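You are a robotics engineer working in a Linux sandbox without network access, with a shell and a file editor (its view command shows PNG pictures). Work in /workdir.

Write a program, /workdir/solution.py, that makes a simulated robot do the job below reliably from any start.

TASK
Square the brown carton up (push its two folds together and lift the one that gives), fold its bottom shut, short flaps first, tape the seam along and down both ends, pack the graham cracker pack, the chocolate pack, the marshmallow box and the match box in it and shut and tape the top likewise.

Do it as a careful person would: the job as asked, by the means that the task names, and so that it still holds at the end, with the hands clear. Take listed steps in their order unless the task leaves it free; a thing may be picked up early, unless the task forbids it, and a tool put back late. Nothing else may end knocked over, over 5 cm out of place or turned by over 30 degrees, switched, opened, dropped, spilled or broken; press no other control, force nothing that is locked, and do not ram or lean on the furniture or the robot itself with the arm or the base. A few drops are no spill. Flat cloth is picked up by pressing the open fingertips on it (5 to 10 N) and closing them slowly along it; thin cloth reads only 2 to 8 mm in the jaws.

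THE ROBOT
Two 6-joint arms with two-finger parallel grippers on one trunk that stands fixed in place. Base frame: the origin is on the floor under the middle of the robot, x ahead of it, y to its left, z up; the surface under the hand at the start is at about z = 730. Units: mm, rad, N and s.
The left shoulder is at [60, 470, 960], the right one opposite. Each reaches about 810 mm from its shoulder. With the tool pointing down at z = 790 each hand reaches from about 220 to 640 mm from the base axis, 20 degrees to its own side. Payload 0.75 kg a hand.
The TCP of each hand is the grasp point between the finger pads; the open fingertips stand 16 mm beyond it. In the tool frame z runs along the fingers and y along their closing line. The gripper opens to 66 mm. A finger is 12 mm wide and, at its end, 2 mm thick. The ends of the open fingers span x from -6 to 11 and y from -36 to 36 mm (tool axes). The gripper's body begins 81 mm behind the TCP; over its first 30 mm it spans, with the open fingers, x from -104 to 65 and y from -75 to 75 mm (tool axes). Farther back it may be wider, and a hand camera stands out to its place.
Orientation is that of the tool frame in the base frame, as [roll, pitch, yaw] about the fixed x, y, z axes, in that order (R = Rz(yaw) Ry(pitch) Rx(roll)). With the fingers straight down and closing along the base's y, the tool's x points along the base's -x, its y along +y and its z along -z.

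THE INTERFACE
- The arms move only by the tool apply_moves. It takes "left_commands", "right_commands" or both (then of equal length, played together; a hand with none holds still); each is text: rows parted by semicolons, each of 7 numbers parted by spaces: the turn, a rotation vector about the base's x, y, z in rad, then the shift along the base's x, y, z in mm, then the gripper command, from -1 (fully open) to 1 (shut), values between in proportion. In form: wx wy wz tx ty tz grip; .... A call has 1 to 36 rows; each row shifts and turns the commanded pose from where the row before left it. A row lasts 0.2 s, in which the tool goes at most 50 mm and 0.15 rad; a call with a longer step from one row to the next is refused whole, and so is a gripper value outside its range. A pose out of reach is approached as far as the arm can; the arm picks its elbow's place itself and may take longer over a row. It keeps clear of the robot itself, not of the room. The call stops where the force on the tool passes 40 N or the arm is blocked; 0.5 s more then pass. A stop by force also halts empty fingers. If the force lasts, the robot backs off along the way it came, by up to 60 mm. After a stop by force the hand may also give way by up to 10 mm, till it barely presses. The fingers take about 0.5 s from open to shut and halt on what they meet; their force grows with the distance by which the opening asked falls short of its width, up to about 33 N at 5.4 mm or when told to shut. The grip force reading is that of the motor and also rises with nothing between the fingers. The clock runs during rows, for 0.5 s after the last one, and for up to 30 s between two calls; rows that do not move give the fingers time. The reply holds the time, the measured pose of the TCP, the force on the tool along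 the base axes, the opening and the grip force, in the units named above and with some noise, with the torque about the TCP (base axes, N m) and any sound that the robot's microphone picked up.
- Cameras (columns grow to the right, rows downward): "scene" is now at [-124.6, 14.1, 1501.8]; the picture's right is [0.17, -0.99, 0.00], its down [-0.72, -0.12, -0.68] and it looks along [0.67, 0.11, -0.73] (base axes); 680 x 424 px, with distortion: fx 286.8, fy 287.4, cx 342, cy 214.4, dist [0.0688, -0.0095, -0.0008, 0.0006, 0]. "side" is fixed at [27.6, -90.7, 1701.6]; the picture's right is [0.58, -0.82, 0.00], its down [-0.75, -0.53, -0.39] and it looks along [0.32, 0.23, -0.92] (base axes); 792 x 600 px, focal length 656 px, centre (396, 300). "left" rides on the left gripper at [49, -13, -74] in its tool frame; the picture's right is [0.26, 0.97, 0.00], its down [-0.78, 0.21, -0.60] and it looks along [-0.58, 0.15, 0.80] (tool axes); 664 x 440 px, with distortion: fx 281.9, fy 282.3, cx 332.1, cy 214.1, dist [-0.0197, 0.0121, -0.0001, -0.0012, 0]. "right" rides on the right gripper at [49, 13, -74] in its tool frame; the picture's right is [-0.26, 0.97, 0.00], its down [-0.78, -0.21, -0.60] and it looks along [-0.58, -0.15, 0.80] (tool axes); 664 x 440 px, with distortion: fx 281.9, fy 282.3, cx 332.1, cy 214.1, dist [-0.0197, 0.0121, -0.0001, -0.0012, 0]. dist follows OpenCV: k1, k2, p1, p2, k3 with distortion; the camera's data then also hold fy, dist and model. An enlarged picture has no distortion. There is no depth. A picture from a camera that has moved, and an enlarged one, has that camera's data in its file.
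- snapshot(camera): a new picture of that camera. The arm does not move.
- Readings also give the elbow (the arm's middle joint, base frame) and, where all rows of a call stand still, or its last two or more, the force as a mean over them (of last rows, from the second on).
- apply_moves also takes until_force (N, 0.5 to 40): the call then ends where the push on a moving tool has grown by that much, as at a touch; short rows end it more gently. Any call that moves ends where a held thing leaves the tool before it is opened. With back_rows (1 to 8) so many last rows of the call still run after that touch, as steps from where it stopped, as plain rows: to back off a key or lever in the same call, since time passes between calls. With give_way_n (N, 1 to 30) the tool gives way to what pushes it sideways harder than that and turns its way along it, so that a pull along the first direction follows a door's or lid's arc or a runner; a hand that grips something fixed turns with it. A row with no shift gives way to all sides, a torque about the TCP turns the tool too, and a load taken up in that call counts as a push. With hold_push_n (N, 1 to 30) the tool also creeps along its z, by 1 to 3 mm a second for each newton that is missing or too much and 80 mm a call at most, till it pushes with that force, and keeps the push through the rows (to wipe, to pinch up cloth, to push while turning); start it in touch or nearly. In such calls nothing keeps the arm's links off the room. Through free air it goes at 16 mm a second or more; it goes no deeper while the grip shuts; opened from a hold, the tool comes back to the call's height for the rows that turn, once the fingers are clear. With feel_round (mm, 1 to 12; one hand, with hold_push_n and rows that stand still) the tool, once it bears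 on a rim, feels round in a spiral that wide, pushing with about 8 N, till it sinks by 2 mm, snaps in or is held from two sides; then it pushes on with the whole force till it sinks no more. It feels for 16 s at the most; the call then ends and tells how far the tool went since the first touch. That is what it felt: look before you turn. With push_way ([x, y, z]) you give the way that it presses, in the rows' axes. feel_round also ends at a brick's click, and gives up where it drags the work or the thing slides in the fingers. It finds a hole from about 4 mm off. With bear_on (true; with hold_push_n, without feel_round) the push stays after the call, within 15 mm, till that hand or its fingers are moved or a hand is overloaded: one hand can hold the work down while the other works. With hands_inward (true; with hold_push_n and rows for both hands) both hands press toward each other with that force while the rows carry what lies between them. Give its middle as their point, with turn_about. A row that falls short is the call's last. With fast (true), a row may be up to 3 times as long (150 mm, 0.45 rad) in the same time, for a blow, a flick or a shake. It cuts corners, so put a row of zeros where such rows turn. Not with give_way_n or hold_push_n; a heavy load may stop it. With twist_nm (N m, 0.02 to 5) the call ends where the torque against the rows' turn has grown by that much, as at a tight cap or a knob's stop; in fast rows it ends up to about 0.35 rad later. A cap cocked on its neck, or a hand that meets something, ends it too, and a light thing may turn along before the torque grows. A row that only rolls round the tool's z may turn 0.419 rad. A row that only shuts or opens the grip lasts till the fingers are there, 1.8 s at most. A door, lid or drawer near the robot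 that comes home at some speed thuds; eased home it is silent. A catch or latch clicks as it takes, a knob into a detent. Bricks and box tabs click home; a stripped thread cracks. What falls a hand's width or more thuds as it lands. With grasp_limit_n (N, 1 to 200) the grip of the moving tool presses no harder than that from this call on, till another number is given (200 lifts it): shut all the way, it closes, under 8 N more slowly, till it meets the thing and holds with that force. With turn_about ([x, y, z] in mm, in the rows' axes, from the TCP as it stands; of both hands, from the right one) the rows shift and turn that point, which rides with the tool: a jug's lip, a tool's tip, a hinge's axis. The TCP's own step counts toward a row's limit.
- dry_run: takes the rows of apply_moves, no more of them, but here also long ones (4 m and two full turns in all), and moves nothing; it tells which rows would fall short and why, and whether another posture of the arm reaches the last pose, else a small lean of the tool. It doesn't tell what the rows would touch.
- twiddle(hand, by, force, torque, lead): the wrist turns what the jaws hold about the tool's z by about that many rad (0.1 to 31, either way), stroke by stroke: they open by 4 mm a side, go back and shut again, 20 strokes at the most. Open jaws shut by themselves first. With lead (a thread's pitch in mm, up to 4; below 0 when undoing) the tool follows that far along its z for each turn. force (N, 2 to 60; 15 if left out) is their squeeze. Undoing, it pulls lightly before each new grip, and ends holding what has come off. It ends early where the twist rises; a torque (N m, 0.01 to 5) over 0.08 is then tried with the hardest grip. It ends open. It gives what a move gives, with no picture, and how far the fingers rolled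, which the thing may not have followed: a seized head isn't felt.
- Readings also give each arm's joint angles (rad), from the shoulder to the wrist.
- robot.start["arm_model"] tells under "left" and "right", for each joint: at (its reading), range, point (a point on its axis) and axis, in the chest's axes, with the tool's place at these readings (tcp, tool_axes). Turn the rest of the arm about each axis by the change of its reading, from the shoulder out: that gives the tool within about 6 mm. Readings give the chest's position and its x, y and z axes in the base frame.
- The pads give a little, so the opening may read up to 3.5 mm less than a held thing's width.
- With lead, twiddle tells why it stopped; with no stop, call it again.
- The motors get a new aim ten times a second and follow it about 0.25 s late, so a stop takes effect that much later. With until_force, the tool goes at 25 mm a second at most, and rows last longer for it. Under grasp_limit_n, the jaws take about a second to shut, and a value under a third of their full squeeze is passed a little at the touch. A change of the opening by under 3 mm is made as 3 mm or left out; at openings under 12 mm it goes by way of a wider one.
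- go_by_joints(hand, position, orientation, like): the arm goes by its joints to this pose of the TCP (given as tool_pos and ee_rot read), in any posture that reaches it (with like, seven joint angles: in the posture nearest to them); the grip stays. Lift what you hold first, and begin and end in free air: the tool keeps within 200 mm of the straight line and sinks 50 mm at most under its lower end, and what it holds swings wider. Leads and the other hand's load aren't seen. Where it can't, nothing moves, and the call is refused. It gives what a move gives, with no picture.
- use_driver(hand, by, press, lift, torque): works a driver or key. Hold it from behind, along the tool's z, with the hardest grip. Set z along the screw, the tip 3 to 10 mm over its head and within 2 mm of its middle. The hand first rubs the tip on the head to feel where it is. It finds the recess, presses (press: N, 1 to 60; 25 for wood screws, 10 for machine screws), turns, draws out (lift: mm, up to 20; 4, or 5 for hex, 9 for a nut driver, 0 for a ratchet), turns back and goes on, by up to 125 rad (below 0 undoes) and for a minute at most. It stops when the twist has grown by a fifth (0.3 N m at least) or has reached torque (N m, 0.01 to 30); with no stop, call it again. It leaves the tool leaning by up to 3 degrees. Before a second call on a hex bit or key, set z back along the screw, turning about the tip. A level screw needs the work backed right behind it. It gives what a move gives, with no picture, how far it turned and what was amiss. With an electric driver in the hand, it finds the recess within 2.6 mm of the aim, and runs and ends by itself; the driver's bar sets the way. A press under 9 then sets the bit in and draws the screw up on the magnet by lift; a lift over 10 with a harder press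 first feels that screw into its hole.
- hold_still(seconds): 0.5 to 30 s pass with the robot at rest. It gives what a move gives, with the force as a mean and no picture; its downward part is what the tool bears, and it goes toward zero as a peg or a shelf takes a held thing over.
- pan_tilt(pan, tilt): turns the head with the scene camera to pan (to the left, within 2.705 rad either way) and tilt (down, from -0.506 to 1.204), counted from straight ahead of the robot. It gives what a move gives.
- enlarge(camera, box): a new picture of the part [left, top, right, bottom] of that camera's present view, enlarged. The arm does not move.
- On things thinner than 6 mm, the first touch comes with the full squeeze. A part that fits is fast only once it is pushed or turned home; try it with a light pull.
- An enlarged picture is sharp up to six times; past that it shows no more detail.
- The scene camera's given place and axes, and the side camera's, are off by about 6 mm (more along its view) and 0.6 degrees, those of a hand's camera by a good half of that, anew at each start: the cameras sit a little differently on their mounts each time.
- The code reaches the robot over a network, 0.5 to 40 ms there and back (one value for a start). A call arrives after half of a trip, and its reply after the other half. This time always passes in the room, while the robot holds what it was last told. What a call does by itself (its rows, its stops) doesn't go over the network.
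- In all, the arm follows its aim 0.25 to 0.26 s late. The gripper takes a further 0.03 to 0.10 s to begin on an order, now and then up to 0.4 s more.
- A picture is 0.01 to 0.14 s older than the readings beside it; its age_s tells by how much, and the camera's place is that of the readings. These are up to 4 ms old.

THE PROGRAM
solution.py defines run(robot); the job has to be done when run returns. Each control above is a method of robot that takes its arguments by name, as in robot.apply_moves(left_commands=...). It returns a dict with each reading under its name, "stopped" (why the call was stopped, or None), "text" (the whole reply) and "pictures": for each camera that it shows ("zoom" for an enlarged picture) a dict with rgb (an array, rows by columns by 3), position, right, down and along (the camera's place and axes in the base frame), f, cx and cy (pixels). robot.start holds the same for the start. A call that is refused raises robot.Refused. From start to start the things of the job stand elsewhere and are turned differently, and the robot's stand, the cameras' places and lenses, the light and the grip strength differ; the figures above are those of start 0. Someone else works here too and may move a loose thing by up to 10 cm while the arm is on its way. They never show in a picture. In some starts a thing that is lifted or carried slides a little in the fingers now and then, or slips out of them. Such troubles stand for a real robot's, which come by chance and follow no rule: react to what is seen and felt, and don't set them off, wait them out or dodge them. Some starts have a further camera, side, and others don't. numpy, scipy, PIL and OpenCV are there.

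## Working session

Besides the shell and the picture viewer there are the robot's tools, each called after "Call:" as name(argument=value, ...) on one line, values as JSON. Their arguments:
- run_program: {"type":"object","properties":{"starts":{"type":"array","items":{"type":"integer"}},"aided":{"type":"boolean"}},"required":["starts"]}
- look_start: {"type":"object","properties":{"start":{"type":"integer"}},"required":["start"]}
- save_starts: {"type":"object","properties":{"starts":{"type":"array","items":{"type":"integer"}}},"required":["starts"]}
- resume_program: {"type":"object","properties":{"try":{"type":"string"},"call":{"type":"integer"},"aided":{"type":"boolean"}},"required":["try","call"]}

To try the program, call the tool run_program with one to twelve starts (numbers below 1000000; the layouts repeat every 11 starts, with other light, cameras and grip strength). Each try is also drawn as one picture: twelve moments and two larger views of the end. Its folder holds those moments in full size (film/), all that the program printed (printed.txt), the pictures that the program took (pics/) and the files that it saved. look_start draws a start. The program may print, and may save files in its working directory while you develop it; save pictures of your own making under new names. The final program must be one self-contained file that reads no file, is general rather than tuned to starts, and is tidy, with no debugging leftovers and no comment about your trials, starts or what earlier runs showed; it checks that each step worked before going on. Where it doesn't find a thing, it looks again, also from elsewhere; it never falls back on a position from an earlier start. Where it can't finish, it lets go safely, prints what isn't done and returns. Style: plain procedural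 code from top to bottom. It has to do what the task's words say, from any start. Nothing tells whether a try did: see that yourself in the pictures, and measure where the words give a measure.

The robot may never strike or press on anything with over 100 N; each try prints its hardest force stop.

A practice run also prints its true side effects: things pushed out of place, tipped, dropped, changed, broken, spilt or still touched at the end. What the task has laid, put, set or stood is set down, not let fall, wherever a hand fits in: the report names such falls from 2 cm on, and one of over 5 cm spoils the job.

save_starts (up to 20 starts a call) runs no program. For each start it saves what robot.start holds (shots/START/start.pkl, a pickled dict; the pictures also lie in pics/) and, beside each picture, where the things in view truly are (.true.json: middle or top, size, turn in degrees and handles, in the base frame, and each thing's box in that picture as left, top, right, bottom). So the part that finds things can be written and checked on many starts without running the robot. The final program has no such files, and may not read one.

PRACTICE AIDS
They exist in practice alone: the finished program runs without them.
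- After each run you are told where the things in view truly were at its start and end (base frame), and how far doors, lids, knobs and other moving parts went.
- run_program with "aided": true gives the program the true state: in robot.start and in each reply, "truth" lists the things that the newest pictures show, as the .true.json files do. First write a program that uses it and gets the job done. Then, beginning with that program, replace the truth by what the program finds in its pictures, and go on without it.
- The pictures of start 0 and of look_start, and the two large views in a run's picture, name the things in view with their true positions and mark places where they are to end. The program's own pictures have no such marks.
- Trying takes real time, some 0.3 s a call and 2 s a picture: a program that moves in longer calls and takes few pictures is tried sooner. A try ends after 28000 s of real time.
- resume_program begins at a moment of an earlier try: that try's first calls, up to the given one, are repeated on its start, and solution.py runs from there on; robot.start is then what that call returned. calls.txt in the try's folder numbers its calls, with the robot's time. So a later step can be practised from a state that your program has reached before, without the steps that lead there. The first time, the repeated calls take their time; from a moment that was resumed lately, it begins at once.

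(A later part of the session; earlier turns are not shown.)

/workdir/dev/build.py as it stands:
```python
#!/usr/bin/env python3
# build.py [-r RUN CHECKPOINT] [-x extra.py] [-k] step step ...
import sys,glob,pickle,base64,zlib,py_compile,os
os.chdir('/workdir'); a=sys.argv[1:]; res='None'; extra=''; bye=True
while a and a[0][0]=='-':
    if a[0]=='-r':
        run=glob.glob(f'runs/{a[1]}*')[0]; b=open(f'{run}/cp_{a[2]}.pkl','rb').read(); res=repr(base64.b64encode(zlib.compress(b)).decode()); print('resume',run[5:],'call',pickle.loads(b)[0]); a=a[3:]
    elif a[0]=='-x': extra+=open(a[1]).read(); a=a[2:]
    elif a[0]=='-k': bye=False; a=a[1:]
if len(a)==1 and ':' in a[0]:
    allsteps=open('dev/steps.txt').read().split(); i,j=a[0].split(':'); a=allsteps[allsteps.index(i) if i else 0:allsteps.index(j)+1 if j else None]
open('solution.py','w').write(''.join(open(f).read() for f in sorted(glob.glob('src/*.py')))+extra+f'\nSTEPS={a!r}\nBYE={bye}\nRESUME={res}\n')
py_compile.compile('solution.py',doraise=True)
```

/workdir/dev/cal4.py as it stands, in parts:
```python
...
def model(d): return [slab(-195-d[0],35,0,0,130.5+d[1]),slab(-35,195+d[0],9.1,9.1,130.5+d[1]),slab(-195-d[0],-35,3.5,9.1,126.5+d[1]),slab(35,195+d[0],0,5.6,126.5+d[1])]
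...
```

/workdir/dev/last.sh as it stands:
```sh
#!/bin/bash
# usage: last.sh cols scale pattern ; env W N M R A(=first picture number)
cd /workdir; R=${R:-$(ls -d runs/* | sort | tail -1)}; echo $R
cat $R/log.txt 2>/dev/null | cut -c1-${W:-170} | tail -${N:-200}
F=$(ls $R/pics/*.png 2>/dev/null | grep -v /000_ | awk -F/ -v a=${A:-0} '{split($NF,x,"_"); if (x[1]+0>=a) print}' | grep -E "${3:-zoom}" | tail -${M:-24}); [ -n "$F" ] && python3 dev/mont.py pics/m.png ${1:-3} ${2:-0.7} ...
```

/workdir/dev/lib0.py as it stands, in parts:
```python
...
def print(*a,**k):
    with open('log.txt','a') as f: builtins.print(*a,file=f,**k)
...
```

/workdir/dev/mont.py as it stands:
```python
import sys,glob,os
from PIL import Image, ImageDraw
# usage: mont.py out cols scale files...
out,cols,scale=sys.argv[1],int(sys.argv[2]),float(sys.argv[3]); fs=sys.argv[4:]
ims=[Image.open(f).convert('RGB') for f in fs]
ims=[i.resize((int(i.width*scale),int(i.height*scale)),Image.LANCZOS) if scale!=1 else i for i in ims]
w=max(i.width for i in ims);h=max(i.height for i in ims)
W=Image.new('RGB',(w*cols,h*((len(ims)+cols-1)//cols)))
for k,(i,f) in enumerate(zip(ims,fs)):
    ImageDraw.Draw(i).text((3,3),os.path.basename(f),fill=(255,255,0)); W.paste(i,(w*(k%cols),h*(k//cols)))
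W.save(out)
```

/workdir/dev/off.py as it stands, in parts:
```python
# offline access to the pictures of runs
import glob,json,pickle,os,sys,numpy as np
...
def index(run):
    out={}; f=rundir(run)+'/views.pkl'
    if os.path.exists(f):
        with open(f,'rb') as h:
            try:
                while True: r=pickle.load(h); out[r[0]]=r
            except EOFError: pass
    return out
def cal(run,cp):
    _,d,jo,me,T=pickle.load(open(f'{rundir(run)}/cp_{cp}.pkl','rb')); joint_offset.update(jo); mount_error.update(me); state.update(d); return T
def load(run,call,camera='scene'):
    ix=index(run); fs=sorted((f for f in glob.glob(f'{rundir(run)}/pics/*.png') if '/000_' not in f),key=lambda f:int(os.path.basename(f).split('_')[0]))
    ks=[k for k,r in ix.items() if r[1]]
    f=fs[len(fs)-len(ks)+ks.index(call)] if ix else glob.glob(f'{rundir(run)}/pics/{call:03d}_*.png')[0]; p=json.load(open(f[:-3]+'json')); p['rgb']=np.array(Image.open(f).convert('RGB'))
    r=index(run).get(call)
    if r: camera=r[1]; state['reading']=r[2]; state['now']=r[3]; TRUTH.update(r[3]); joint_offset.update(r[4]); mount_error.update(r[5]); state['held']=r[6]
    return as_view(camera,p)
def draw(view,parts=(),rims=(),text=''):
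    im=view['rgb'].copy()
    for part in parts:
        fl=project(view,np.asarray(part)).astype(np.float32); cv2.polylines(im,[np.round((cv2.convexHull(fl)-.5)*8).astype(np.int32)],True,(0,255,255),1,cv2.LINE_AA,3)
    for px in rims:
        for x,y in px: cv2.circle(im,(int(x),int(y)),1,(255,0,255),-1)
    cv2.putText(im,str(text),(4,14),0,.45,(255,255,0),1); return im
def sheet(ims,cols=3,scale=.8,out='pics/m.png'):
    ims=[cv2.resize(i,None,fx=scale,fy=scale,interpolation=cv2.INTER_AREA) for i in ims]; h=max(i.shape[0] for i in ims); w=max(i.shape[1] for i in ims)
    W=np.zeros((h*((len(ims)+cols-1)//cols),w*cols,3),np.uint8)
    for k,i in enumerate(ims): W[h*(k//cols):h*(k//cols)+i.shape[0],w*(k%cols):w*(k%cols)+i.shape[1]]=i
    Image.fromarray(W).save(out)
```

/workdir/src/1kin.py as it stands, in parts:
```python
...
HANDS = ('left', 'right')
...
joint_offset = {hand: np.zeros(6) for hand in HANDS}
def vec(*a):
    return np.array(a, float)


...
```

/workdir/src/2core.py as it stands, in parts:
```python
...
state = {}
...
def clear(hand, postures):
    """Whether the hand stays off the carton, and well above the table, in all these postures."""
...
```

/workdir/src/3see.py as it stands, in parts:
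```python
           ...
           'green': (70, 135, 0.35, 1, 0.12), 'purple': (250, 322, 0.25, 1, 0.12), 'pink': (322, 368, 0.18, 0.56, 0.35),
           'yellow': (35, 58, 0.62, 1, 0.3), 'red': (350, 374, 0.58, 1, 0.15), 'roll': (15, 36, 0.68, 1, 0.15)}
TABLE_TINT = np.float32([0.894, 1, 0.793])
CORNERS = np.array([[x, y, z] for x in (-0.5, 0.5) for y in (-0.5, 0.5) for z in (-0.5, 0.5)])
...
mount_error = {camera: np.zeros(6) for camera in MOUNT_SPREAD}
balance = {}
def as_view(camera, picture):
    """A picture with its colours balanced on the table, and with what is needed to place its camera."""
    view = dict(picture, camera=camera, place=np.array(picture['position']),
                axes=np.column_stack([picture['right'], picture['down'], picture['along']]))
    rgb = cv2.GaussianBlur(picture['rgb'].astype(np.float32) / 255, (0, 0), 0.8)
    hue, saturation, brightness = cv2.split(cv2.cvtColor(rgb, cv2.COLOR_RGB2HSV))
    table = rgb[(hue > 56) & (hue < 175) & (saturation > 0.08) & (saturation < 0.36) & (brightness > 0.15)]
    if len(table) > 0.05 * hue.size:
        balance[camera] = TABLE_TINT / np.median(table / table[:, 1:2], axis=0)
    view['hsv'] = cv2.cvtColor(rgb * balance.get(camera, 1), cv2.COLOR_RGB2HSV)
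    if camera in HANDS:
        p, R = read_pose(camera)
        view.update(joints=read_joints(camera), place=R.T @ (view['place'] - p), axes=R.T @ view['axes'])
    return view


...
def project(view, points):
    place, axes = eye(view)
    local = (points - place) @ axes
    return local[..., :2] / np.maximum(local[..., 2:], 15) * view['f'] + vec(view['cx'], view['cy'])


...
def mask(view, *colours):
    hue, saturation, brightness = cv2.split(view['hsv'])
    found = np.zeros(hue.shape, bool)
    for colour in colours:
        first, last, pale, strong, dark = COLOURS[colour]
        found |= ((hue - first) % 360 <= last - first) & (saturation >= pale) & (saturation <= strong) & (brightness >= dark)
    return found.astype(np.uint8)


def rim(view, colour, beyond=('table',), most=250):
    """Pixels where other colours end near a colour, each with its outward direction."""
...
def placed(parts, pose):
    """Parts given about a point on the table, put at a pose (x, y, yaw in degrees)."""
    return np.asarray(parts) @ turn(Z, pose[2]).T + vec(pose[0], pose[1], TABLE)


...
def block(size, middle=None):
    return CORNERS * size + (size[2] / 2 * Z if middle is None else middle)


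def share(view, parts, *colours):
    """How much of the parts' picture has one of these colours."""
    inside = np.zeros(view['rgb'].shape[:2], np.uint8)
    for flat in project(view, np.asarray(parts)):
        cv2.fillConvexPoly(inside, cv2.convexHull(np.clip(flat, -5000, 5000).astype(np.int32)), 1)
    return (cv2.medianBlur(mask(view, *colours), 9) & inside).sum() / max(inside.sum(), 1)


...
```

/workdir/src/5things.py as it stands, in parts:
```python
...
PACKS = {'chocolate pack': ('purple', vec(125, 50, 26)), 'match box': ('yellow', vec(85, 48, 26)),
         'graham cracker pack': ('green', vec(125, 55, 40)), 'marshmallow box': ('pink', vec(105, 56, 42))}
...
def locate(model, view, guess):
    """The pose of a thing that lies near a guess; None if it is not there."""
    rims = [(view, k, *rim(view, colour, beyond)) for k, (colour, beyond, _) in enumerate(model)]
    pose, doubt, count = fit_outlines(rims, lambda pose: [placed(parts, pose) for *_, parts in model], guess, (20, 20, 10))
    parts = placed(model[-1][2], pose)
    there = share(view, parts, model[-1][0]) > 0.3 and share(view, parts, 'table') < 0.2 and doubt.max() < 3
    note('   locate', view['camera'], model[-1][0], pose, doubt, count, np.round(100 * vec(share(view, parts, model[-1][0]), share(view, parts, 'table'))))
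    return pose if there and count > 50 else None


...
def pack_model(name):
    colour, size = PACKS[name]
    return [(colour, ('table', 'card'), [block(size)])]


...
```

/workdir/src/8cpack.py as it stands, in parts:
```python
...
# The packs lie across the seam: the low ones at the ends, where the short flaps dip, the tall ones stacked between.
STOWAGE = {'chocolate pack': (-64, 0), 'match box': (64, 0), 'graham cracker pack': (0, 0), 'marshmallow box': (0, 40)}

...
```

```bash
cd /workdir; ls runs | tail -8; R=$(ls -d runs/089*); cat $R/log.txt | cut -c1-200 | tail -30; ls $R $R/pics | head -60; python3 - <<'E'
exec(open('dev/off.py').read())
ix=index('089'); print([(k,r[1]) for k,r in ix.items()])
E
```

```text
084_start0
084_start1
084_start8
085_start8
086_start8
087_start8
088_start8
089_start8
== flare call 394 t 720.3
   box [425.6  -0.5   0.2   2.1   0.6  -0.9] [0.8 0.9 0.3 1.4 0.7 0.6] 205 393 0 true [424.0, 1.0] 0 
   pinched r tip[424.4 -81.9 877.2] err[-1.5  1.  -0.8] F[3. 2. 0.] gap2
   box [377.   -6.7  -0.2   1.2   0.5  -2.2] [1.  0.8 0.3 1.3 0.7 0.7] 196 388 0 true [375.0, -5.0] 0 
   flared l tip[375.6 157.7 835.4] err[-1.9 -3.5  4.3] F[-1. -2.  7.] gap66 r tip[ 374.8 -172.4  834.6] err[-1.7  2.3  3.5] F[-2.  0.  8.] gap66
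== pack call 424 t 779.9
   locate scene purple [372.  321.5  92.7] [0.6 0.8 0.9] 164 [67.  0.]
   chocolate pack [372.  321.5  92.7] ([372.0, 323.0, 743.0], -87.0, 0)
   box [373.3  -9.6  -0.2   1.2 -56.7 -58.5] [0.8 0.7 0.3 1.3 1.6 2.3] 267 456 0 true [371.0, -7.0] 0 
   locate left purple [370.6 323.3  92. ] [0.2 0.4 0.4] 181 [69.  0.]
   locate left purple [371. 323.  92.] [0.3 0.2 0.4] 179 [75.  0.]
   took l tip[369.4 331.3 742.4] err[-1.3  0.3  0.4] F[ 2. -1.  0.] gap50
   pose [371. 323.  92.] ([372.0, 323.0, 743.0], -87.0, 0) 90 1.0
   lifted l tip[370.4 331.2 848.7] err[-0.4  0.2 -3.3] F[-0. -0. -5.] gap50
   down l tip[312.8   2.8 762.6] err[-0.6 -0.7  1.8] F[-5.  7.  0.] gap50
   T  C[371, 75, 782] yaw0 tilt90 lbf=90 lw=90 fbf=90 bbf=90 rbf=90 ftf=-53 btf=-54
   T  C[371, 75, 782] yaw0 tilt90
   lies ([310.0, -6.0, 750.0], -90.0, 0) [371.0, -7.0] 0 
   locate scene yellow [604.5 318.5 132.6] [0.8 0.7 1.7] 159 [77.  1.]
   match box [604.5 318.5 132.6] ([601.0, 321.0, 743.0], -47.0, 0)
   box [374.6 -10.4   0.1   1.5 -59.1 -59.4] [0.9 0.6 0.2 1.2 1.8 1.9] 249 449 0 true [371.0, -7.0] 0 
   locate left yellow [632.8 313.6  85.2] [0.4 0.8 1. ] 120 [34. 29.]
FAILED Trouble('a thing is not where it was') need:317 < take:719 < stow:1418 < pack:1441 < <module>:1
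   T failed C[371, 75, 782] yaw0 tilt90 ftf=-53 rw=90 rbf=90 fbf=90
runs/089_start8:
calls.txt
cp_flare.pkl
film
film.png
log.txt
pics
printed.txt
solution.py
views.pkl

runs/089_start8/pics:
446_zoom.json
446_zoom.png
447_zoom.json
447_zoom.png
462_zoom.json
462_zoom.png
479_zoom.json
479_zoom.png
480_zoom.json
480_zoom.png
486_zoom.json
486_zoom.png
493_zoom.json
493_zoom.png
507_zoom.json
507_zoom.png
514_zoom.json
514_zoom.png
527_zoom.json
527_zoom.png
531_zoom.json
531_zoom.png
533_zoom.json
533_zoom.png
534_zoom.json
534_zoom.png
535_zoom.json
535_zoom.png
543_zoom.json
543_zoom.png
544_zoom.json
544_zoom.png
[(395, 'scene'), (409, 'scene'), (425, 'scene'), (426, 'scene'), (432, 'left'), (439, 'left'), (453, 'left'), (459, 'left'), (472, 'scene'), (476, 'left'), (478, 'scene'), (479, 'scene'), (480, 'scene'), (488, 'left'), (489, 'scene')]
```

```bash
cd /workdir; python3 - <<'E'
exec(open('dev/off.py').read())
cal('089','flare')
ims=[]
for c in (488,453,459,476,472,478):
    v=load('089',c); ims.append(draw(v,text=c))
sheet(ims,3,0.8)
E
```

```text
(no output)
```

View /workdir/pics/m.png

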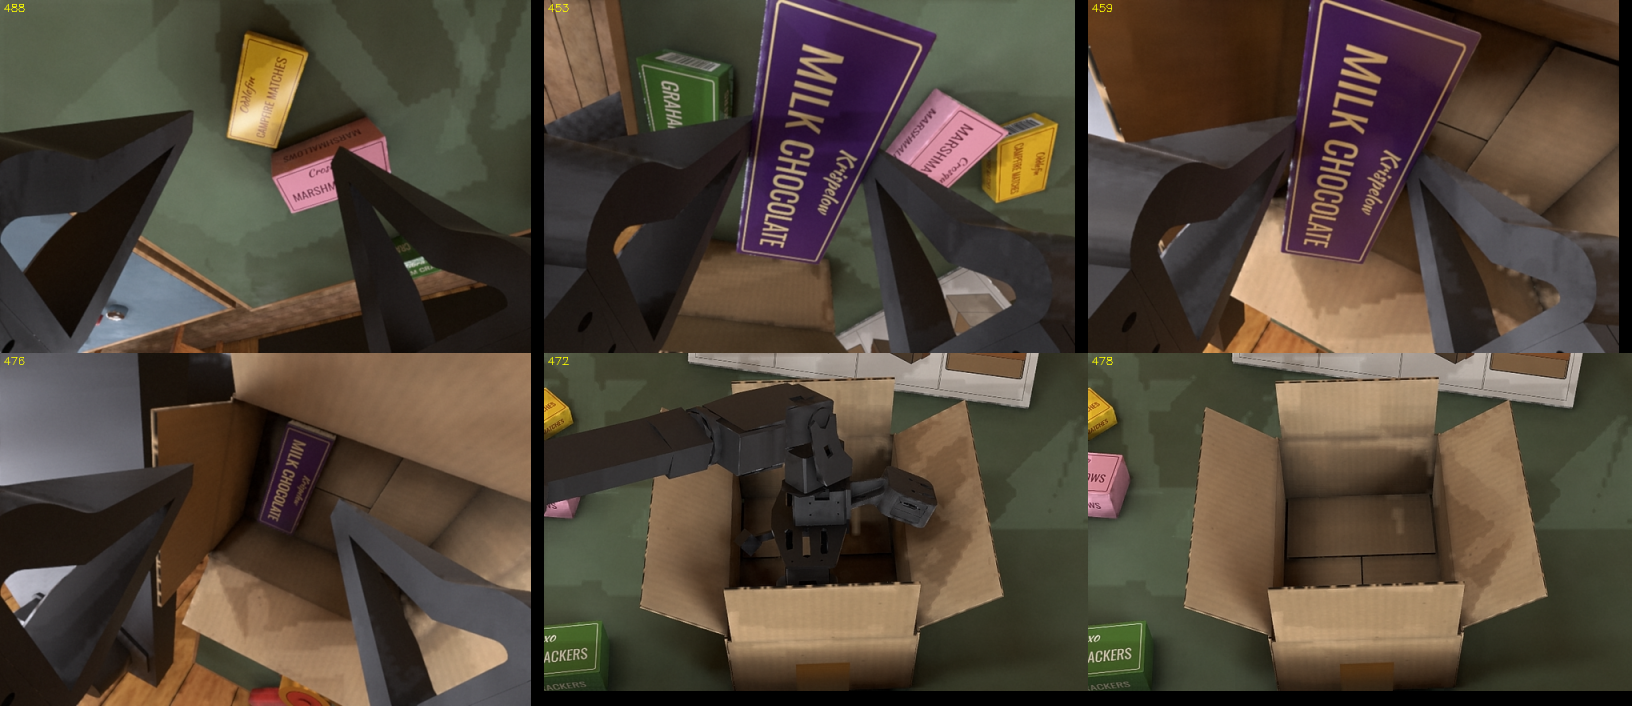

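Call:
save_starts(starts=[11,12,13,14,15,16,17,18,19,20,21,22,23,24,25,26,27,28,29,30])

```text
shots/11: start.pkl, pics/000_scene.true.json, pics/000_right.true.json, pics/000_left.true.json, pics/000_side.true.json
shots/12: start.pkl, pics/000_scene.true.json, pics/000_right.true.json, pics/000_left.true.json, pics/000_side.true.json
shots/13: start.pkl, pics/000_scene.true.json, pics/000_right.true.json, pics/000_left.true.json, pics/000_side.true.json
shots/14: start.pkl, pics/000_scene.true.json, pics/000_right.true.json, pics/000_left.true.json, pics/000_side.true.json
shots/15: start.pkl, pics/000_scene.true.json, pics/000_right.true.json, pics/000_left.true.json, pics/000_side.true.json
shots/16: start.pkl, pics/000_scene.true.json, pics/000_right.true.json, pics/000_left.true.json, pics/000_side.true.json
shots/17: start.pkl, pics/000_scene.true.json, pics/000_right.true.json, pics/000_left.true.json, pics/000_side.true.json
shots/18: start.pkl, pics/000_scene.true.json, pics/000_right.true.json, pics/000_left.true.json, pics/000_side.true.json
shots/19: start.pkl, pics/000_scene.true.json, pics/000_right.true.json, pics/000_left.true.json, pics/000_side.true.json
shots/20: start.pkl, pics/000_scene.true.json, pics/000_right.true.json, pics/000_left.true.json, pics/000_side.true.json
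shots/21: start.pkl, pics/000_scene.true.json, pics/000_right.true.json, pics/000_left.true.json, pics/000_side.true.json
shots/22: start.pkl, pics/000_scene.true.json, pics/000_right.true.json, pics/000_left.true.json, pics/000_side.true.json
shots/23: start.pkl, pics/000_scene.true.json, pics/000_right.true.json, pics/000_left.true.json, pics/000_side.true.json
shots/24: start.pkl, pics/000_scene.true.json, pics/000_right.true.json, pics/000_left.true.json, pics/000_side.true.json
shots/25: start.pkl, pics/000_scene.true.json, pics/000_right.true.json, pics/000_left.true.json, pics/000_side.true.json
shots/26: start.pkl, pics/000_scene.true.json, pics/000_right.true.json, pics/000_left.true.json, pics/000_side.true.json
shots/27: start.pkl, pics/000_scene.true.json, pics/000_right.true.json, pics/000_left.true.json, pics/000_side.true.json
shots/28: start.pkl, pics/000_scene.true.json, pics/000_right.true.json, pics/000_left.true.json, pics/000_side.true.json
shots/29: start.pkl, pics/000_scene.true.json, pics/000_right.true.json, pics/000_left.true.json, pics/000_side.true.json
shots/30: start.pkl, pics/000_scene.true.json, pics/000_right.true.json, pics/000_left.true.json, pics/000_side.true.json
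```

```bash
cd /workdir; python3 - <<'E'
exec(open('dev/off.py').read())
ims=[]
for s in range(31):
    st=pickle.load(open(f'shots/{s}/start.pkl','rb'))
    im=st['pictures']['left']['rgb'].copy(); cv2.putText(im,str(s),(4,30),0,1,(255,255,0),2); ims.append(im)
sheet(ims,6,0.42)
E
```

```text
(no output)
```

View /workdir/pics/m.png

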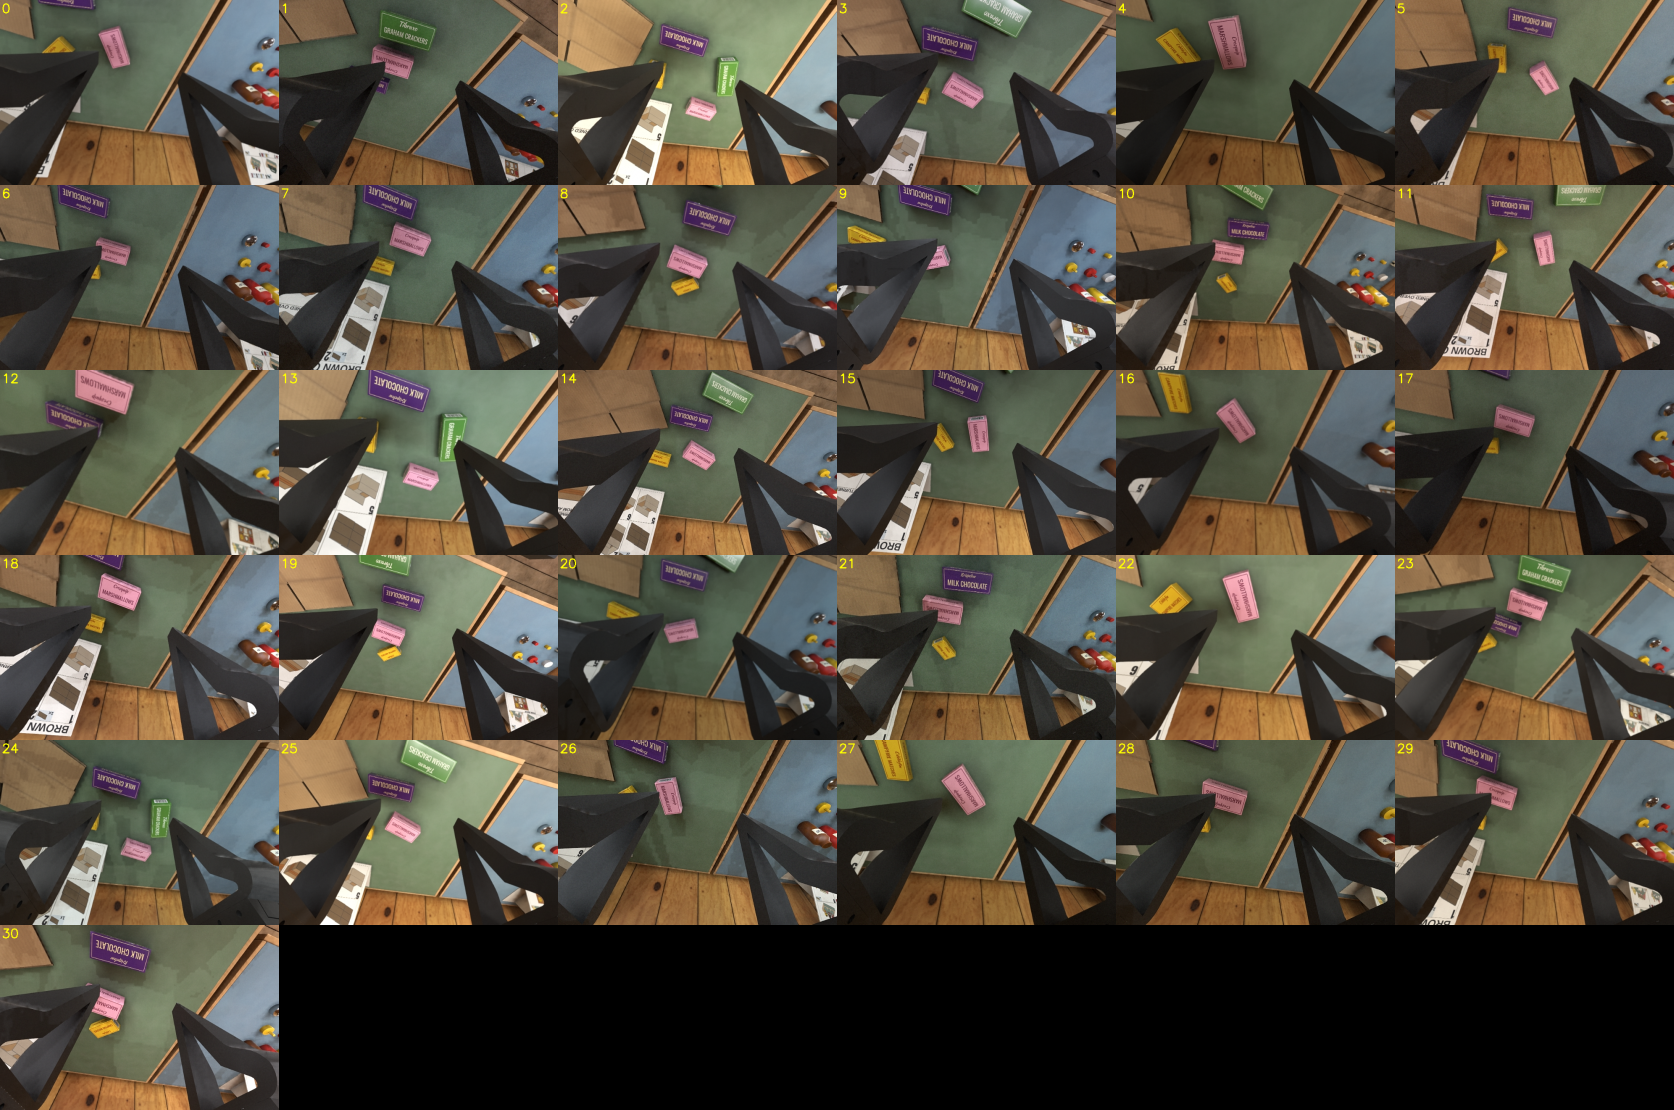

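```bash
cd /workdir; cat > dev/offshots.py <<'E'
exec(open('/workdir/dev/off.py').read())
def shot(s,camera):
    st=pickle.load(open(f'shots/{s}/start.pkl','rb')); state['reading']=st; p=dict(st['pictures'][camera])
    if 'dist' in p:
        K=np.array([[p['f'],0,p['cx']],[0,p.get('fy',p['f']),p['cy']],[0,0,1]]); K2=K.copy(); K2[1,1]=p['f']
        p['rgb']=cv2.undistort(p['rgb'],K,np.array(p['dist']),None,K2)
    T={}
    for f in glob.glob(f'shots/{s}/pics/*.true.json'):
        for t in json.load(open(f))['things']: T[t['name']]=t
    balance.clear()
    return as_view(camera,p),T
E
python3 - <<'E'
exec(open('/workdir/dev/offshots.py').read())
ims=[]
for s in (3,14,25,2,1,23,24,13):
    v,T=shot(s,'left'); t=T['graham cracker pack']; pose=np.r_[t['centre'][:2],t['yaw']]
    c=project(v,placed(20*Z,pose)).astype(int); x0=np.clip(c[0]-110,0,440); y0=np.clip(c[1]-75,0,290)
    V=v['hsv'][...,2]; m=mask(v,'table')>0; med=np.median(V[m])
    print(s,'table V pct',np.round(100*np.percentile(V[m],[5,50,90,99])))
    a=v['rgb'][y0:y0+150,x0:x0+220]; b=np.dstack([m*255,mask(v,'green')*255,(V>1.4*med)*255]).astype(np.uint8)[y0:y0+150,x0:x0+220]
    ims+=[a,b]
sheet(ims,4,1.7)
E
```

```text
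3 table V pct [25. 38. 48. 74.]
14 table V pct [29. 40. 47. 72.]
25 table V pct [38. 56. 66. 90.]
2 table V pct [38. 58. 67. 69.]
1 table V pct [26. 36. 42. 49.]
23 table V pct [25. 39. 48. 66.]
24 table V pct [28. 39. 47. 53.]
13 table V pct [35. 52. 61. 63.]
```

View /workdir/pics/m.png

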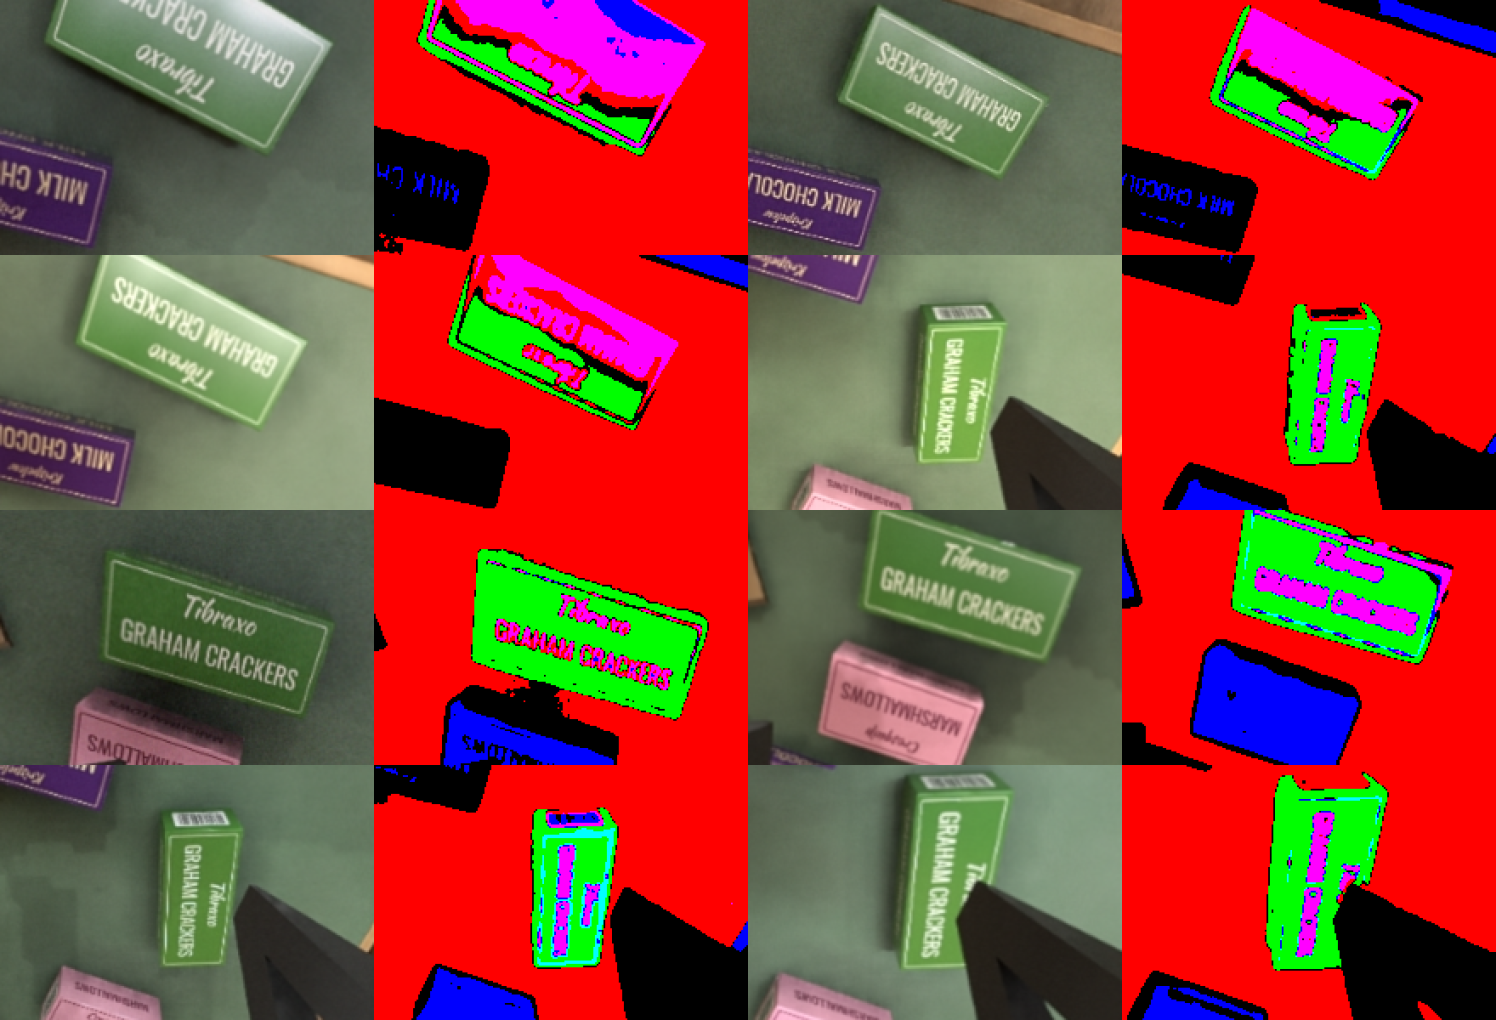

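```bash
cd /workdir; python3 - <<'E'
import re
p='src/3see.py'; s=open(p).read()
s=s.replace("""'red': (350, 374, 0.58, 1, 0.15), 'roll': (15, 36, 0.68, 1, 0.15)}
""","""'red': (350, 374, 0.58, 1, 0.15), 'roll': (15, 36, 0.68, 1, 0.15),
           'dull table': (60, 170, 0.07, 0.31, 0.11), 'shade': (40, 62, 0.09, 0.5, 0.11)}
# The most brightness, against the table's, of colours that glare on a pack would pass for.
DULL = {'dull table': 1.33, 'shade': 0.8}
""")
s=s.replace("""        balance[camera] = TABLE_TINT / np.median(table / table[:, 1:2], axis=0)
    view['hsv'] = cv2.cvtColor(rgb * balance.get(camera, 1), cv2.COLOR_RGB2HSV)
""","""        balance[camera] = TABLE_TINT / np.median(table / table[:, 1:2], axis=0), np.median(table[:, 1])
    gain, view['level'] = balance.get(camera, (1, 0.4))
    view['hsv'] = cv2.cvtColor(rgb * gain, cv2.COLOR_RGB2HSV)
""")
s=s.replace("""        found |= ((hue - first) % 360 <= last - first) & (saturation >= pale) & (saturation <= strong) & (brightness >= dark)
""","""        found |= (((hue - first) % 360 <= last - first) & (saturation >= pale) & (saturation <= strong)
                  & (brightness >= dark) & (brightness <= DULL.get(colour, np.inf) * view['level']))
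""")
open(p,'w').write(s)
p='src/5things.py'; s=open(p).read()
s=s.replace("[(colour, ('table', 'card'), [block(size)])]","[(colour, ('dull table', 'shade'), [block(size)])]")
s=s.replace("there = share(view, parts, model[-1][0]) > 0.3 and share(view, parts, 'table') < 0.2","there = share(view, parts, model[-1][0]) > 0.15 and share(view, parts, 'dull table') < 0.18")
s=s.replace("share(view, parts, 'table'))))","share(view, parts, 'dull table'))))")
open(p,'w').write(s)
E
python3 - <<'E'
exec(open('/workdir/dev/offshots.py').read())
cal('089','flare')
for c,n,g in ((488,'match box',(604.5,318.5,132.6)),(432,'chocolate pack',(372,321.5,92.7)),(439,'chocolate pack',(372,321.5,92.7))):
    v=load('089',c); locate(pack_model(n),v,vec(*g))
for h in HANDS: joint_offset[h]=np.zeros(6)
for c in mount_error: mount_error[c]=np.zeros(6)
L=[]
def note(*a): L.append(a)
for s in range(31):
    v,T=shot(s,'left'); o=[]
    for n,(col,size) in PACKS.items():
        if n not in T: continue
        t=T[n]; pose=np.r_[t['centre'][:2],t['yaw']]
        px=project(v,placed(block(size),pose))
        if px.min()<0 or px[:,0].max()>660 or px[:,1].max()>300 or px[:,0].min()<200: continue
        r=locate(pack_model(n),v,pose); a=L[-1]
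        o.append(f"{col[:2]} {'ok' if r is not None else 'NO'} {np.round(a[3]-pose).astype(int)} n{a[5]} {a[6].astype(int)}")
    print(s,*o,sep=' | ')
E
```

```text
   locate left yellow [601.1 320.2 133. ] [0.6 0.5 0.8] 143 [45.  0.]
   locate left purple [370.9 323.3  91.8] [0.3 0.5 0.5] 162 [69.  0.]
   locate left purple [371.2 323.   92. ] [0.3 0.2 0.3] 205 [75.  0.]
0 | pi ok [-13 -26  -2] n141 [94  0]
1 | gr ok [ -3  16 -11] n223 [78  3] | pi ok [ -7   0 -11] n207 [70  0]
2 | pu ok [9 7 3] n176 [63  2] | gr ok [ 1 15  3] n142 [73  7] | pi ok [ 5 26  4] n120 [80  1]
3 | pi ok [5 2 0] n172 [95  0]
4 | pi ok [-2  3  2] n152 [94  0]
5 | pu ok [-1 -7  2] n201 [56  1] | ye ok [ 2 -2  4] n176 [63  1] | pi ok [-7 -3  4] n160 [89  1]
6 | pi ok [15  6  1] n80 [85  0]
7 | ye ok [-15  -7   1] n174 [68  1] | pi ok [-12  -8   1] n178 [94  0]
8 | pu ok [ 6 -4 -3] n189 [66  0] | ye ok [ 13 -16  -3] n135 [82  1] | pi ok [  3 -12  -3] n122 [95  0]
9
10 | pu ok [-13 -35   3] n126 [69  1] | ye ok [-17 -35   5] n169 [75  1] | pi ok [-16 -29   2] n102 [85  2]
11 | pu ok [-16 -14  -3] n146 [69  1] | ye ok [-18 -20  -1] n121 [42  1] | pi ok [-13 -22  -2] n142 [91  1]
12
13 | gr ok [-11   0   3] n138 [68  7] | pi ok [-9 10  4] n144 [90  1]
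14 | pu ok [10  3  1] n140 [73  1] | ye ok [20 11  1] n103 [75  2] | pi ok [9 7 1] n103 [95  0]
15 | ye ok [-8 16  1] n173 [70  1] | pi ok [-9 13  2] n114 [88  0]
16 | pi ok [-2 -5  2] n155 [94  1]
17 | pi ok [11 -5  0] n141 [93  0]
18 | pi ok [-16 -15  -1] n116 [94  1]
19 | pu ok [ 2 -7 -3] n146 [64  3] | ye ok [  7 -22  -5] n157 [76  2] | pi ok [  0 -13  -3] n203 [94  1]
20 | pi ok [ 8 -3  0] n122 [93  1]
21 | pu ok [-10 -30   1] n189 [70  0] | ye ok [-14 -26   2] n194 [79  1] | pi ok [-11 -29   2] n137 [80  0]
22 | pi ok [ -8 -15  -1] n203 [95  1]
23 | pu ok [-18 -11 -11] n139 [36  1] | gr ok [ -3  17 -10] n127 [67  1] | pi ok [ -4   0 -11] n95 [93  1]
24 | pu ok [10  2  3] n161 [65  2] | gr ok [-1  5  4] n127 [70  6] | pi ok [-1 15  4] n131 [89  1]
25 | pu ok [12  3  1] n154 [58  2] | pi ok [11  6  0] n155 [95  0]
26 | pi ok [-13  10   3] n105 [90  0]
27 | pi ok [ 0 -4  3] n232 [95  0]
28 | pi ok [7 1 0] n139 [83  0]
29 | pi ok [-11 -11   4] n118 [79  0]
30 | pu ok [ 3 -3 -3] n167 [72  0] | ye ok [  8 -17  -7] n161 [78  1]
```

```bash
cd /workdir; python3 - <<'E'
exec(open('/workdir/dev/offshots.py').read())
L=[]
def note(*a): L.append(a)
ims=[]
for s in (3,14,25,19,10,11):
    v,T=shot(s,'left'); n='graham cracker pack'; col,size=PACKS[n]
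    t=T[n]; pose=np.r_[t['centre'][:2],t['yaw']]
    r=locate(pack_model(n),v,pose); a=L[-1]
    print(s,f"{col[:2]} {'ok' if r is not None else 'NO'} {np.round(a[3]-pose).astype(int)} {a[4]} n{a[5]} {a[6].astype(int)}")
    ims.append(draw(v,placed([block(size)],a[3]),[rim(v,col,('dull table','shade'))[0]])[:160,250:600])
sheet(ims,3,1.4)
E
```

```text
3 gr ok [7 0 1] [0.3 0.5 0.6] n228 [16  4]
14 gr ok [8 4 1] [0.5 0.7 0.8] n138 [31  1]
25 gr ok [10  3  1] [0.4 0.5 0.7] n161 [30  4]
19 gr ok [-2 -5 -3] [0.3 0.6 0.5] n197 [69  4]
10 gr ok [-11 -33   1] [0.4 0.8 0.6] n196 [57  4]
11 gr NO [25 -5 -7] [1.9 1.4 2.8] n48 [18 56]
```

View /workdir/pics/m.png

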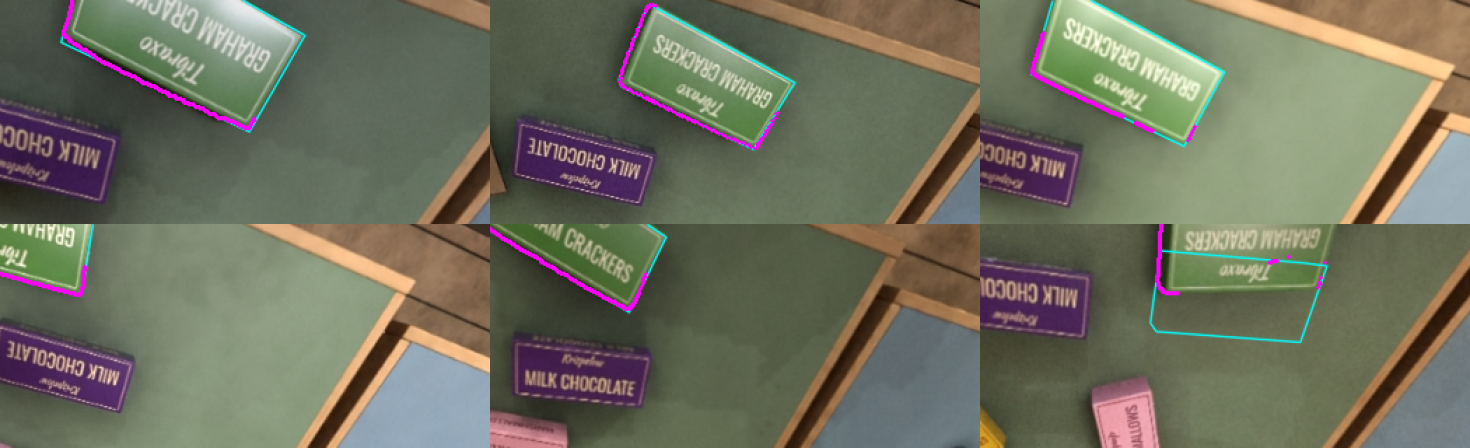

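```bash
cd /workdir; sed -i "s/'chocolate pack': (-64, 0), 'match box': (64, 0)/'chocolate pack': (-70, 0), 'match box': (70, 0)/" src/8cpack.py; python3 dev/build.py -r 088 turn_over flare pack; python3 -W ignore dev/mock.py 8; python3 dev/build.py -r 089 flare pack
```

```text
resume 088_start8 call 394
8 ok 82 moves 160.8 s
   tight: stow/l r594 j0.14 d41;
resume 089_start8 call 424
```

Call:
resume_program(try="089_start8", call=424, aided=true)

```text
start 8: the program ran to its end; ended at 979 s after 187 calls; force stops 0; side effects: none; picture: runs/091_start8/film.png
truly, at the start (base frame, mm): brown carton middle [370.0, 19.0, 732.0], turned -68.0 degrees; graham cracker pack middle [284.0, 259.0, 750.0], turned -86.0 degrees; brown carton inside top [329.0, 2.0, 813.0], turned -68.0 degrees; chocolate pack middle [372.0, 323.0, 743.0], turned -87.0 degrees; marshmallow box middle [504.0, 303.0, 751.0], turned -97.0 degrees; match box middle [601.0, 321.0, 743.0], turned -47.0 degrees; brown carton left bottom flap middle [276.0, 18.0, 738.0], turned to 0.0 degrees (shut 90.0, open 0.0); brown carton front bottom flap middle [286.0, -16.0, 732.0], turned to 0.0 degrees (shut 90.0, open 0.0); brown carton left top flap middle [438.0, 85.0, 738.0], turned to 0.0 degrees (shut 90.0, open 0.0); brown carton left wall middle [357.0, 51.0, 738.0], turned to 2.0 degrees (shut 90.0, open 0.0); brown carton back bottom flap middle [347.0, -164.0, 741.0], turned to 0.0 degrees (shut 90.0, open 0.0); brown carton back wall middle [431.0, -129.0, 741.0], turned to 178.0 degrees (shut 90.0, open 0.0); brown carton front top flap middle [455.0, 54.0, 732.0], turned to 0.0 degrees (shut 90.0, open 0.0); brown carton back top flap middle [516.0, -94.0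, 741.0], turned to 0.0 degrees (shut 90.0, open 0.0)
truly, at the end (base frame, mm): brown carton middle [371.0, 75.0, 782.0], turned 0.0 degrees; graham cracker pack middle [377.0, -14.0, 754.0], turned -89.0 degrees; brown carton inside top [372.0, -7.0, 738.0], turned 0.0 degrees; chocolate pack middle [307.0, -4.0, 750.0], turned -90.0 degrees; marshmallow box middle [376.0, -13.0, 795.0], turned -90.0 degrees; match box middle [447.0, -9.0, 750.0], turned -89.0 degrees; red tape gun middle [477.0, -457.0, 759.0], turned 55.0 degrees
truly, parts that move: brown carton left bottom flap turns from 90 (shut) to 0 (open) degrees: 0 at the start, 0 to 89.9 on the way, 89.8 at the end; brown carton front bottom flap turns from 90 (shut) to 0 (open) degrees: 0 at the start, 0 to 90.2 on the way, 90.1 at the end; brown carton left top flap turns from 90 (shut) to 0 (open) degrees: 0 at the start, 0 to 0 on the way, 0 at the end; brown carton left wall turns from 90 (shut) to 0 (open) degrees: 2 at the start, 2 to 89.9 on the way, 89.9 at the end; brown carton back bottom flap turns from 90 (shut) to 0 (open) degrees: 0 at the start, 0 to 90.2 on the way, 90.1 at the end; brown carton back wall turns from 90 (shut) to 0 (open) degrees: 178 at the start, 90.1 to 178 on the way, 90.1 at the end; brown carton front top flap turns from 90 (shut) to 0 (open) degrees: 0 at the start, -90.6 to 0.2 on the way, -53 at the end; brown carton back top flap turns from 90 (shut) to 0 (open) degrees: 0 at the start, -92.5 to 0.8 on the way, -54.3 at the end
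```

```bash
cd /workdir; W=180 M=20 dev/last.sh 5 0.5
```

```text
runs/091_start8
== pack call 424 t 779.9
   locate scene purple [372.2 321.4  92.8] [0.6 0.7 0.9] 140 [66.  1.]
   chocolate pack [372.2 321.4  92.8] ([372.0, 323.0, 743.0], -87.0, 0)
   box [374.5 -10.    0.    2.  -57.9 -59.6] [1.  0.7 0.3 1.3 1.8 2. ] 233 399 0 true [371.0, -7.0] 0 
   locate left purple [372.  323.1  92.9] [0.3 0.4 0.5] 165 [69.  0.]
   locate left purple [371.1 322.8  92. ] [0.2 0.2 0.3] 217 [74.  0.]
   took l tip[373.6 328.8 743.3] err[ 2.8 -1.9  1.3] F[-2.  0. -0.] gap50
   pose [371.1 322.8  92. ] ([372.0, 323.0, 743.0], -87.0, 0) 90 1.0
   lifted l tip[370.1 330.9 850.8] err[-0.7  0.1 -1.2] F[-0. -0. -5.] gap50
   down l tip[309.2   3.2 761. ] err[0.6 0.3 0.2] F[-6.  8. -0.] gap50
   T  C[371, 75, 782] yaw0 tilt90 lw=90 fbf=90 bbf=90 rbf=90 ftf=-53 btf=-54
   T  C[371, 75, 782] yaw0 tilt90
   lies ([307.0, -4.0, 750.0], -90.0, 0) [372.0, -7.0] 0 
   locate scene yellow [604.7 318.7 133. ] [0.9 0.8 1.7] 153 [77.  1.]
   match box [604.7 318.7 133. ] ([601.0, 321.0, 743.0], -47.0, 0)
   box [375.1  -9.7   0.2   2.3 -58.  -61.3] [1.  0.6 0.3 1.3 1.6 2.1] 248 416 0 true [372.0, -7.0] 0 
   locate left yellow [600.8 320.2 133.3] [0.6 0.4 0.9] 142 [44.  0.]
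   locate left yellow [600.3 320.2 133.1] [0.4 0.4 0.6] 162 [80.  0.]
   took l tip[610.6 312.8 746.8] err[ 4.9 -1.6  4.8] F[10. -3. -0.] gap47
   pose [600.3 320.2 133.1] ([601.0, 321.0, 743.0], -47.0, 0) 90 -1.0
   lifted l tip[605.1 314.8 850.2] err[-0.7  0.4 -1.8] F[-0.  0. -3.] gap47
   down l tip[440.8 -22.6 761.3] err[-0.2 -0.1  0.8] F[-4.  8.  2.] gap47
   T  C[371, 75, 782] yaw0 tilt90 rbf=90 bbf=90 fbf=90 btf=-54 ftf=-53 lw=90
   T  C[371, 75, 782] yaw0 tilt90
   lies ([447.0, -9.0, 750.0], -89.0, 0) [372.0, -7.0] 0 
   locate scene green [284.7 257.6  93.9] [0.4 0.6 0.6] 209 [85.  1.]
   graham cracker pack [284.7 257.6  93.9] ([284.0, 259.0, 750.0], -86.0, 0)
   box [374.6  -9.2   0.1   2.1 -57.3 -63. ] [1.  0.6 0.2 1.3 1.6 2.6] 239 417 0 true [372.0, -7.0] 0 
   locate left green [283.  257.7  93.6] [0.3 0.3 0.4] 177 [43. 11.]
   locate left green [282.4 258.   93.9] [0.2 0.3 0.3] 197 [58. 11.]
   took l tip[281.2 251.  753.7] err[-1.7  1.   0.7] F[ 4. -3. -1.] gap54
   pose [282.4 258.   93.9] ([284.0, 259.0, 750.0], -86.0, 0) 90 -1.0
   lifted l tip[282.2 249.6 861.1] err[-0.7 -0.4 -1.9] F[-1.  0. -6.] gap54
   down l tip[374.4 -21.3 763.9] err[-0.2  0.9 -0.1] F[-6. 10. -0.] gap54
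   T  C[371, 75, 782] yaw0 tilt90 bbf=90 fbf=90 rbf=90 lw=90 btf=-54 ftf=-53
   T  C[371, 75, 782] yaw0 tilt90
   lies ([377.0, -14.0, 754.0], -89.0, 0) [372.0, -7.0] 0 
   locate scene pink [502.9 301.3  82.8] [0.9 0.9 1.4] 168 [93.  0.]
   marshmallow box [502.9 301.3  82.8] ([504.0, 303.0, 751.0], -97.0, 0)
   box [374.7  -9.1   0.1   2.  -56.8 -63.6] [0.9 0.6 0.3 1.2 1.6 2.7] 242 416 1 true [372.0, -7.0] 0 
   locate left pink [501.3 302.5  82.3] [0.3 0.3 0.4] 230 [96.  1.]
   locate left pink [501.7 302.5  82.4] [0.2 0.2 0.4] 196 [95.  0.]
   took l tip[499.7 294.8 750.7] err[-1.   0.2 -2.3] F[ 3. -1.  5.] gap55
   pose [501.7 302.5  82.4] ([504.0, 303.0, 751.0], -97.0, 0) 90 -1.0
   lifted l tip[501.  294.  863.1] err[ 0.3 -0.5  0.1] F[-0. -0. -4.] gap55
   down l tip[373.6 -21.9 803.7] err[-1.1  0.1 -0.3] F[-6. 10. -0.] gap55
   T  C[371, 75, 782] yaw0 tilt90 bbf=90 fbf=90 btf=-54 rbf=90 lw=90 ftf=-53
   T  C[371, 75, 782] yaw0 tilt90
   lies ([376.0, -13.0, 795.0], -90.0, 0) [372.0, -7.0] 0 
== end call 610 t 975.7
```

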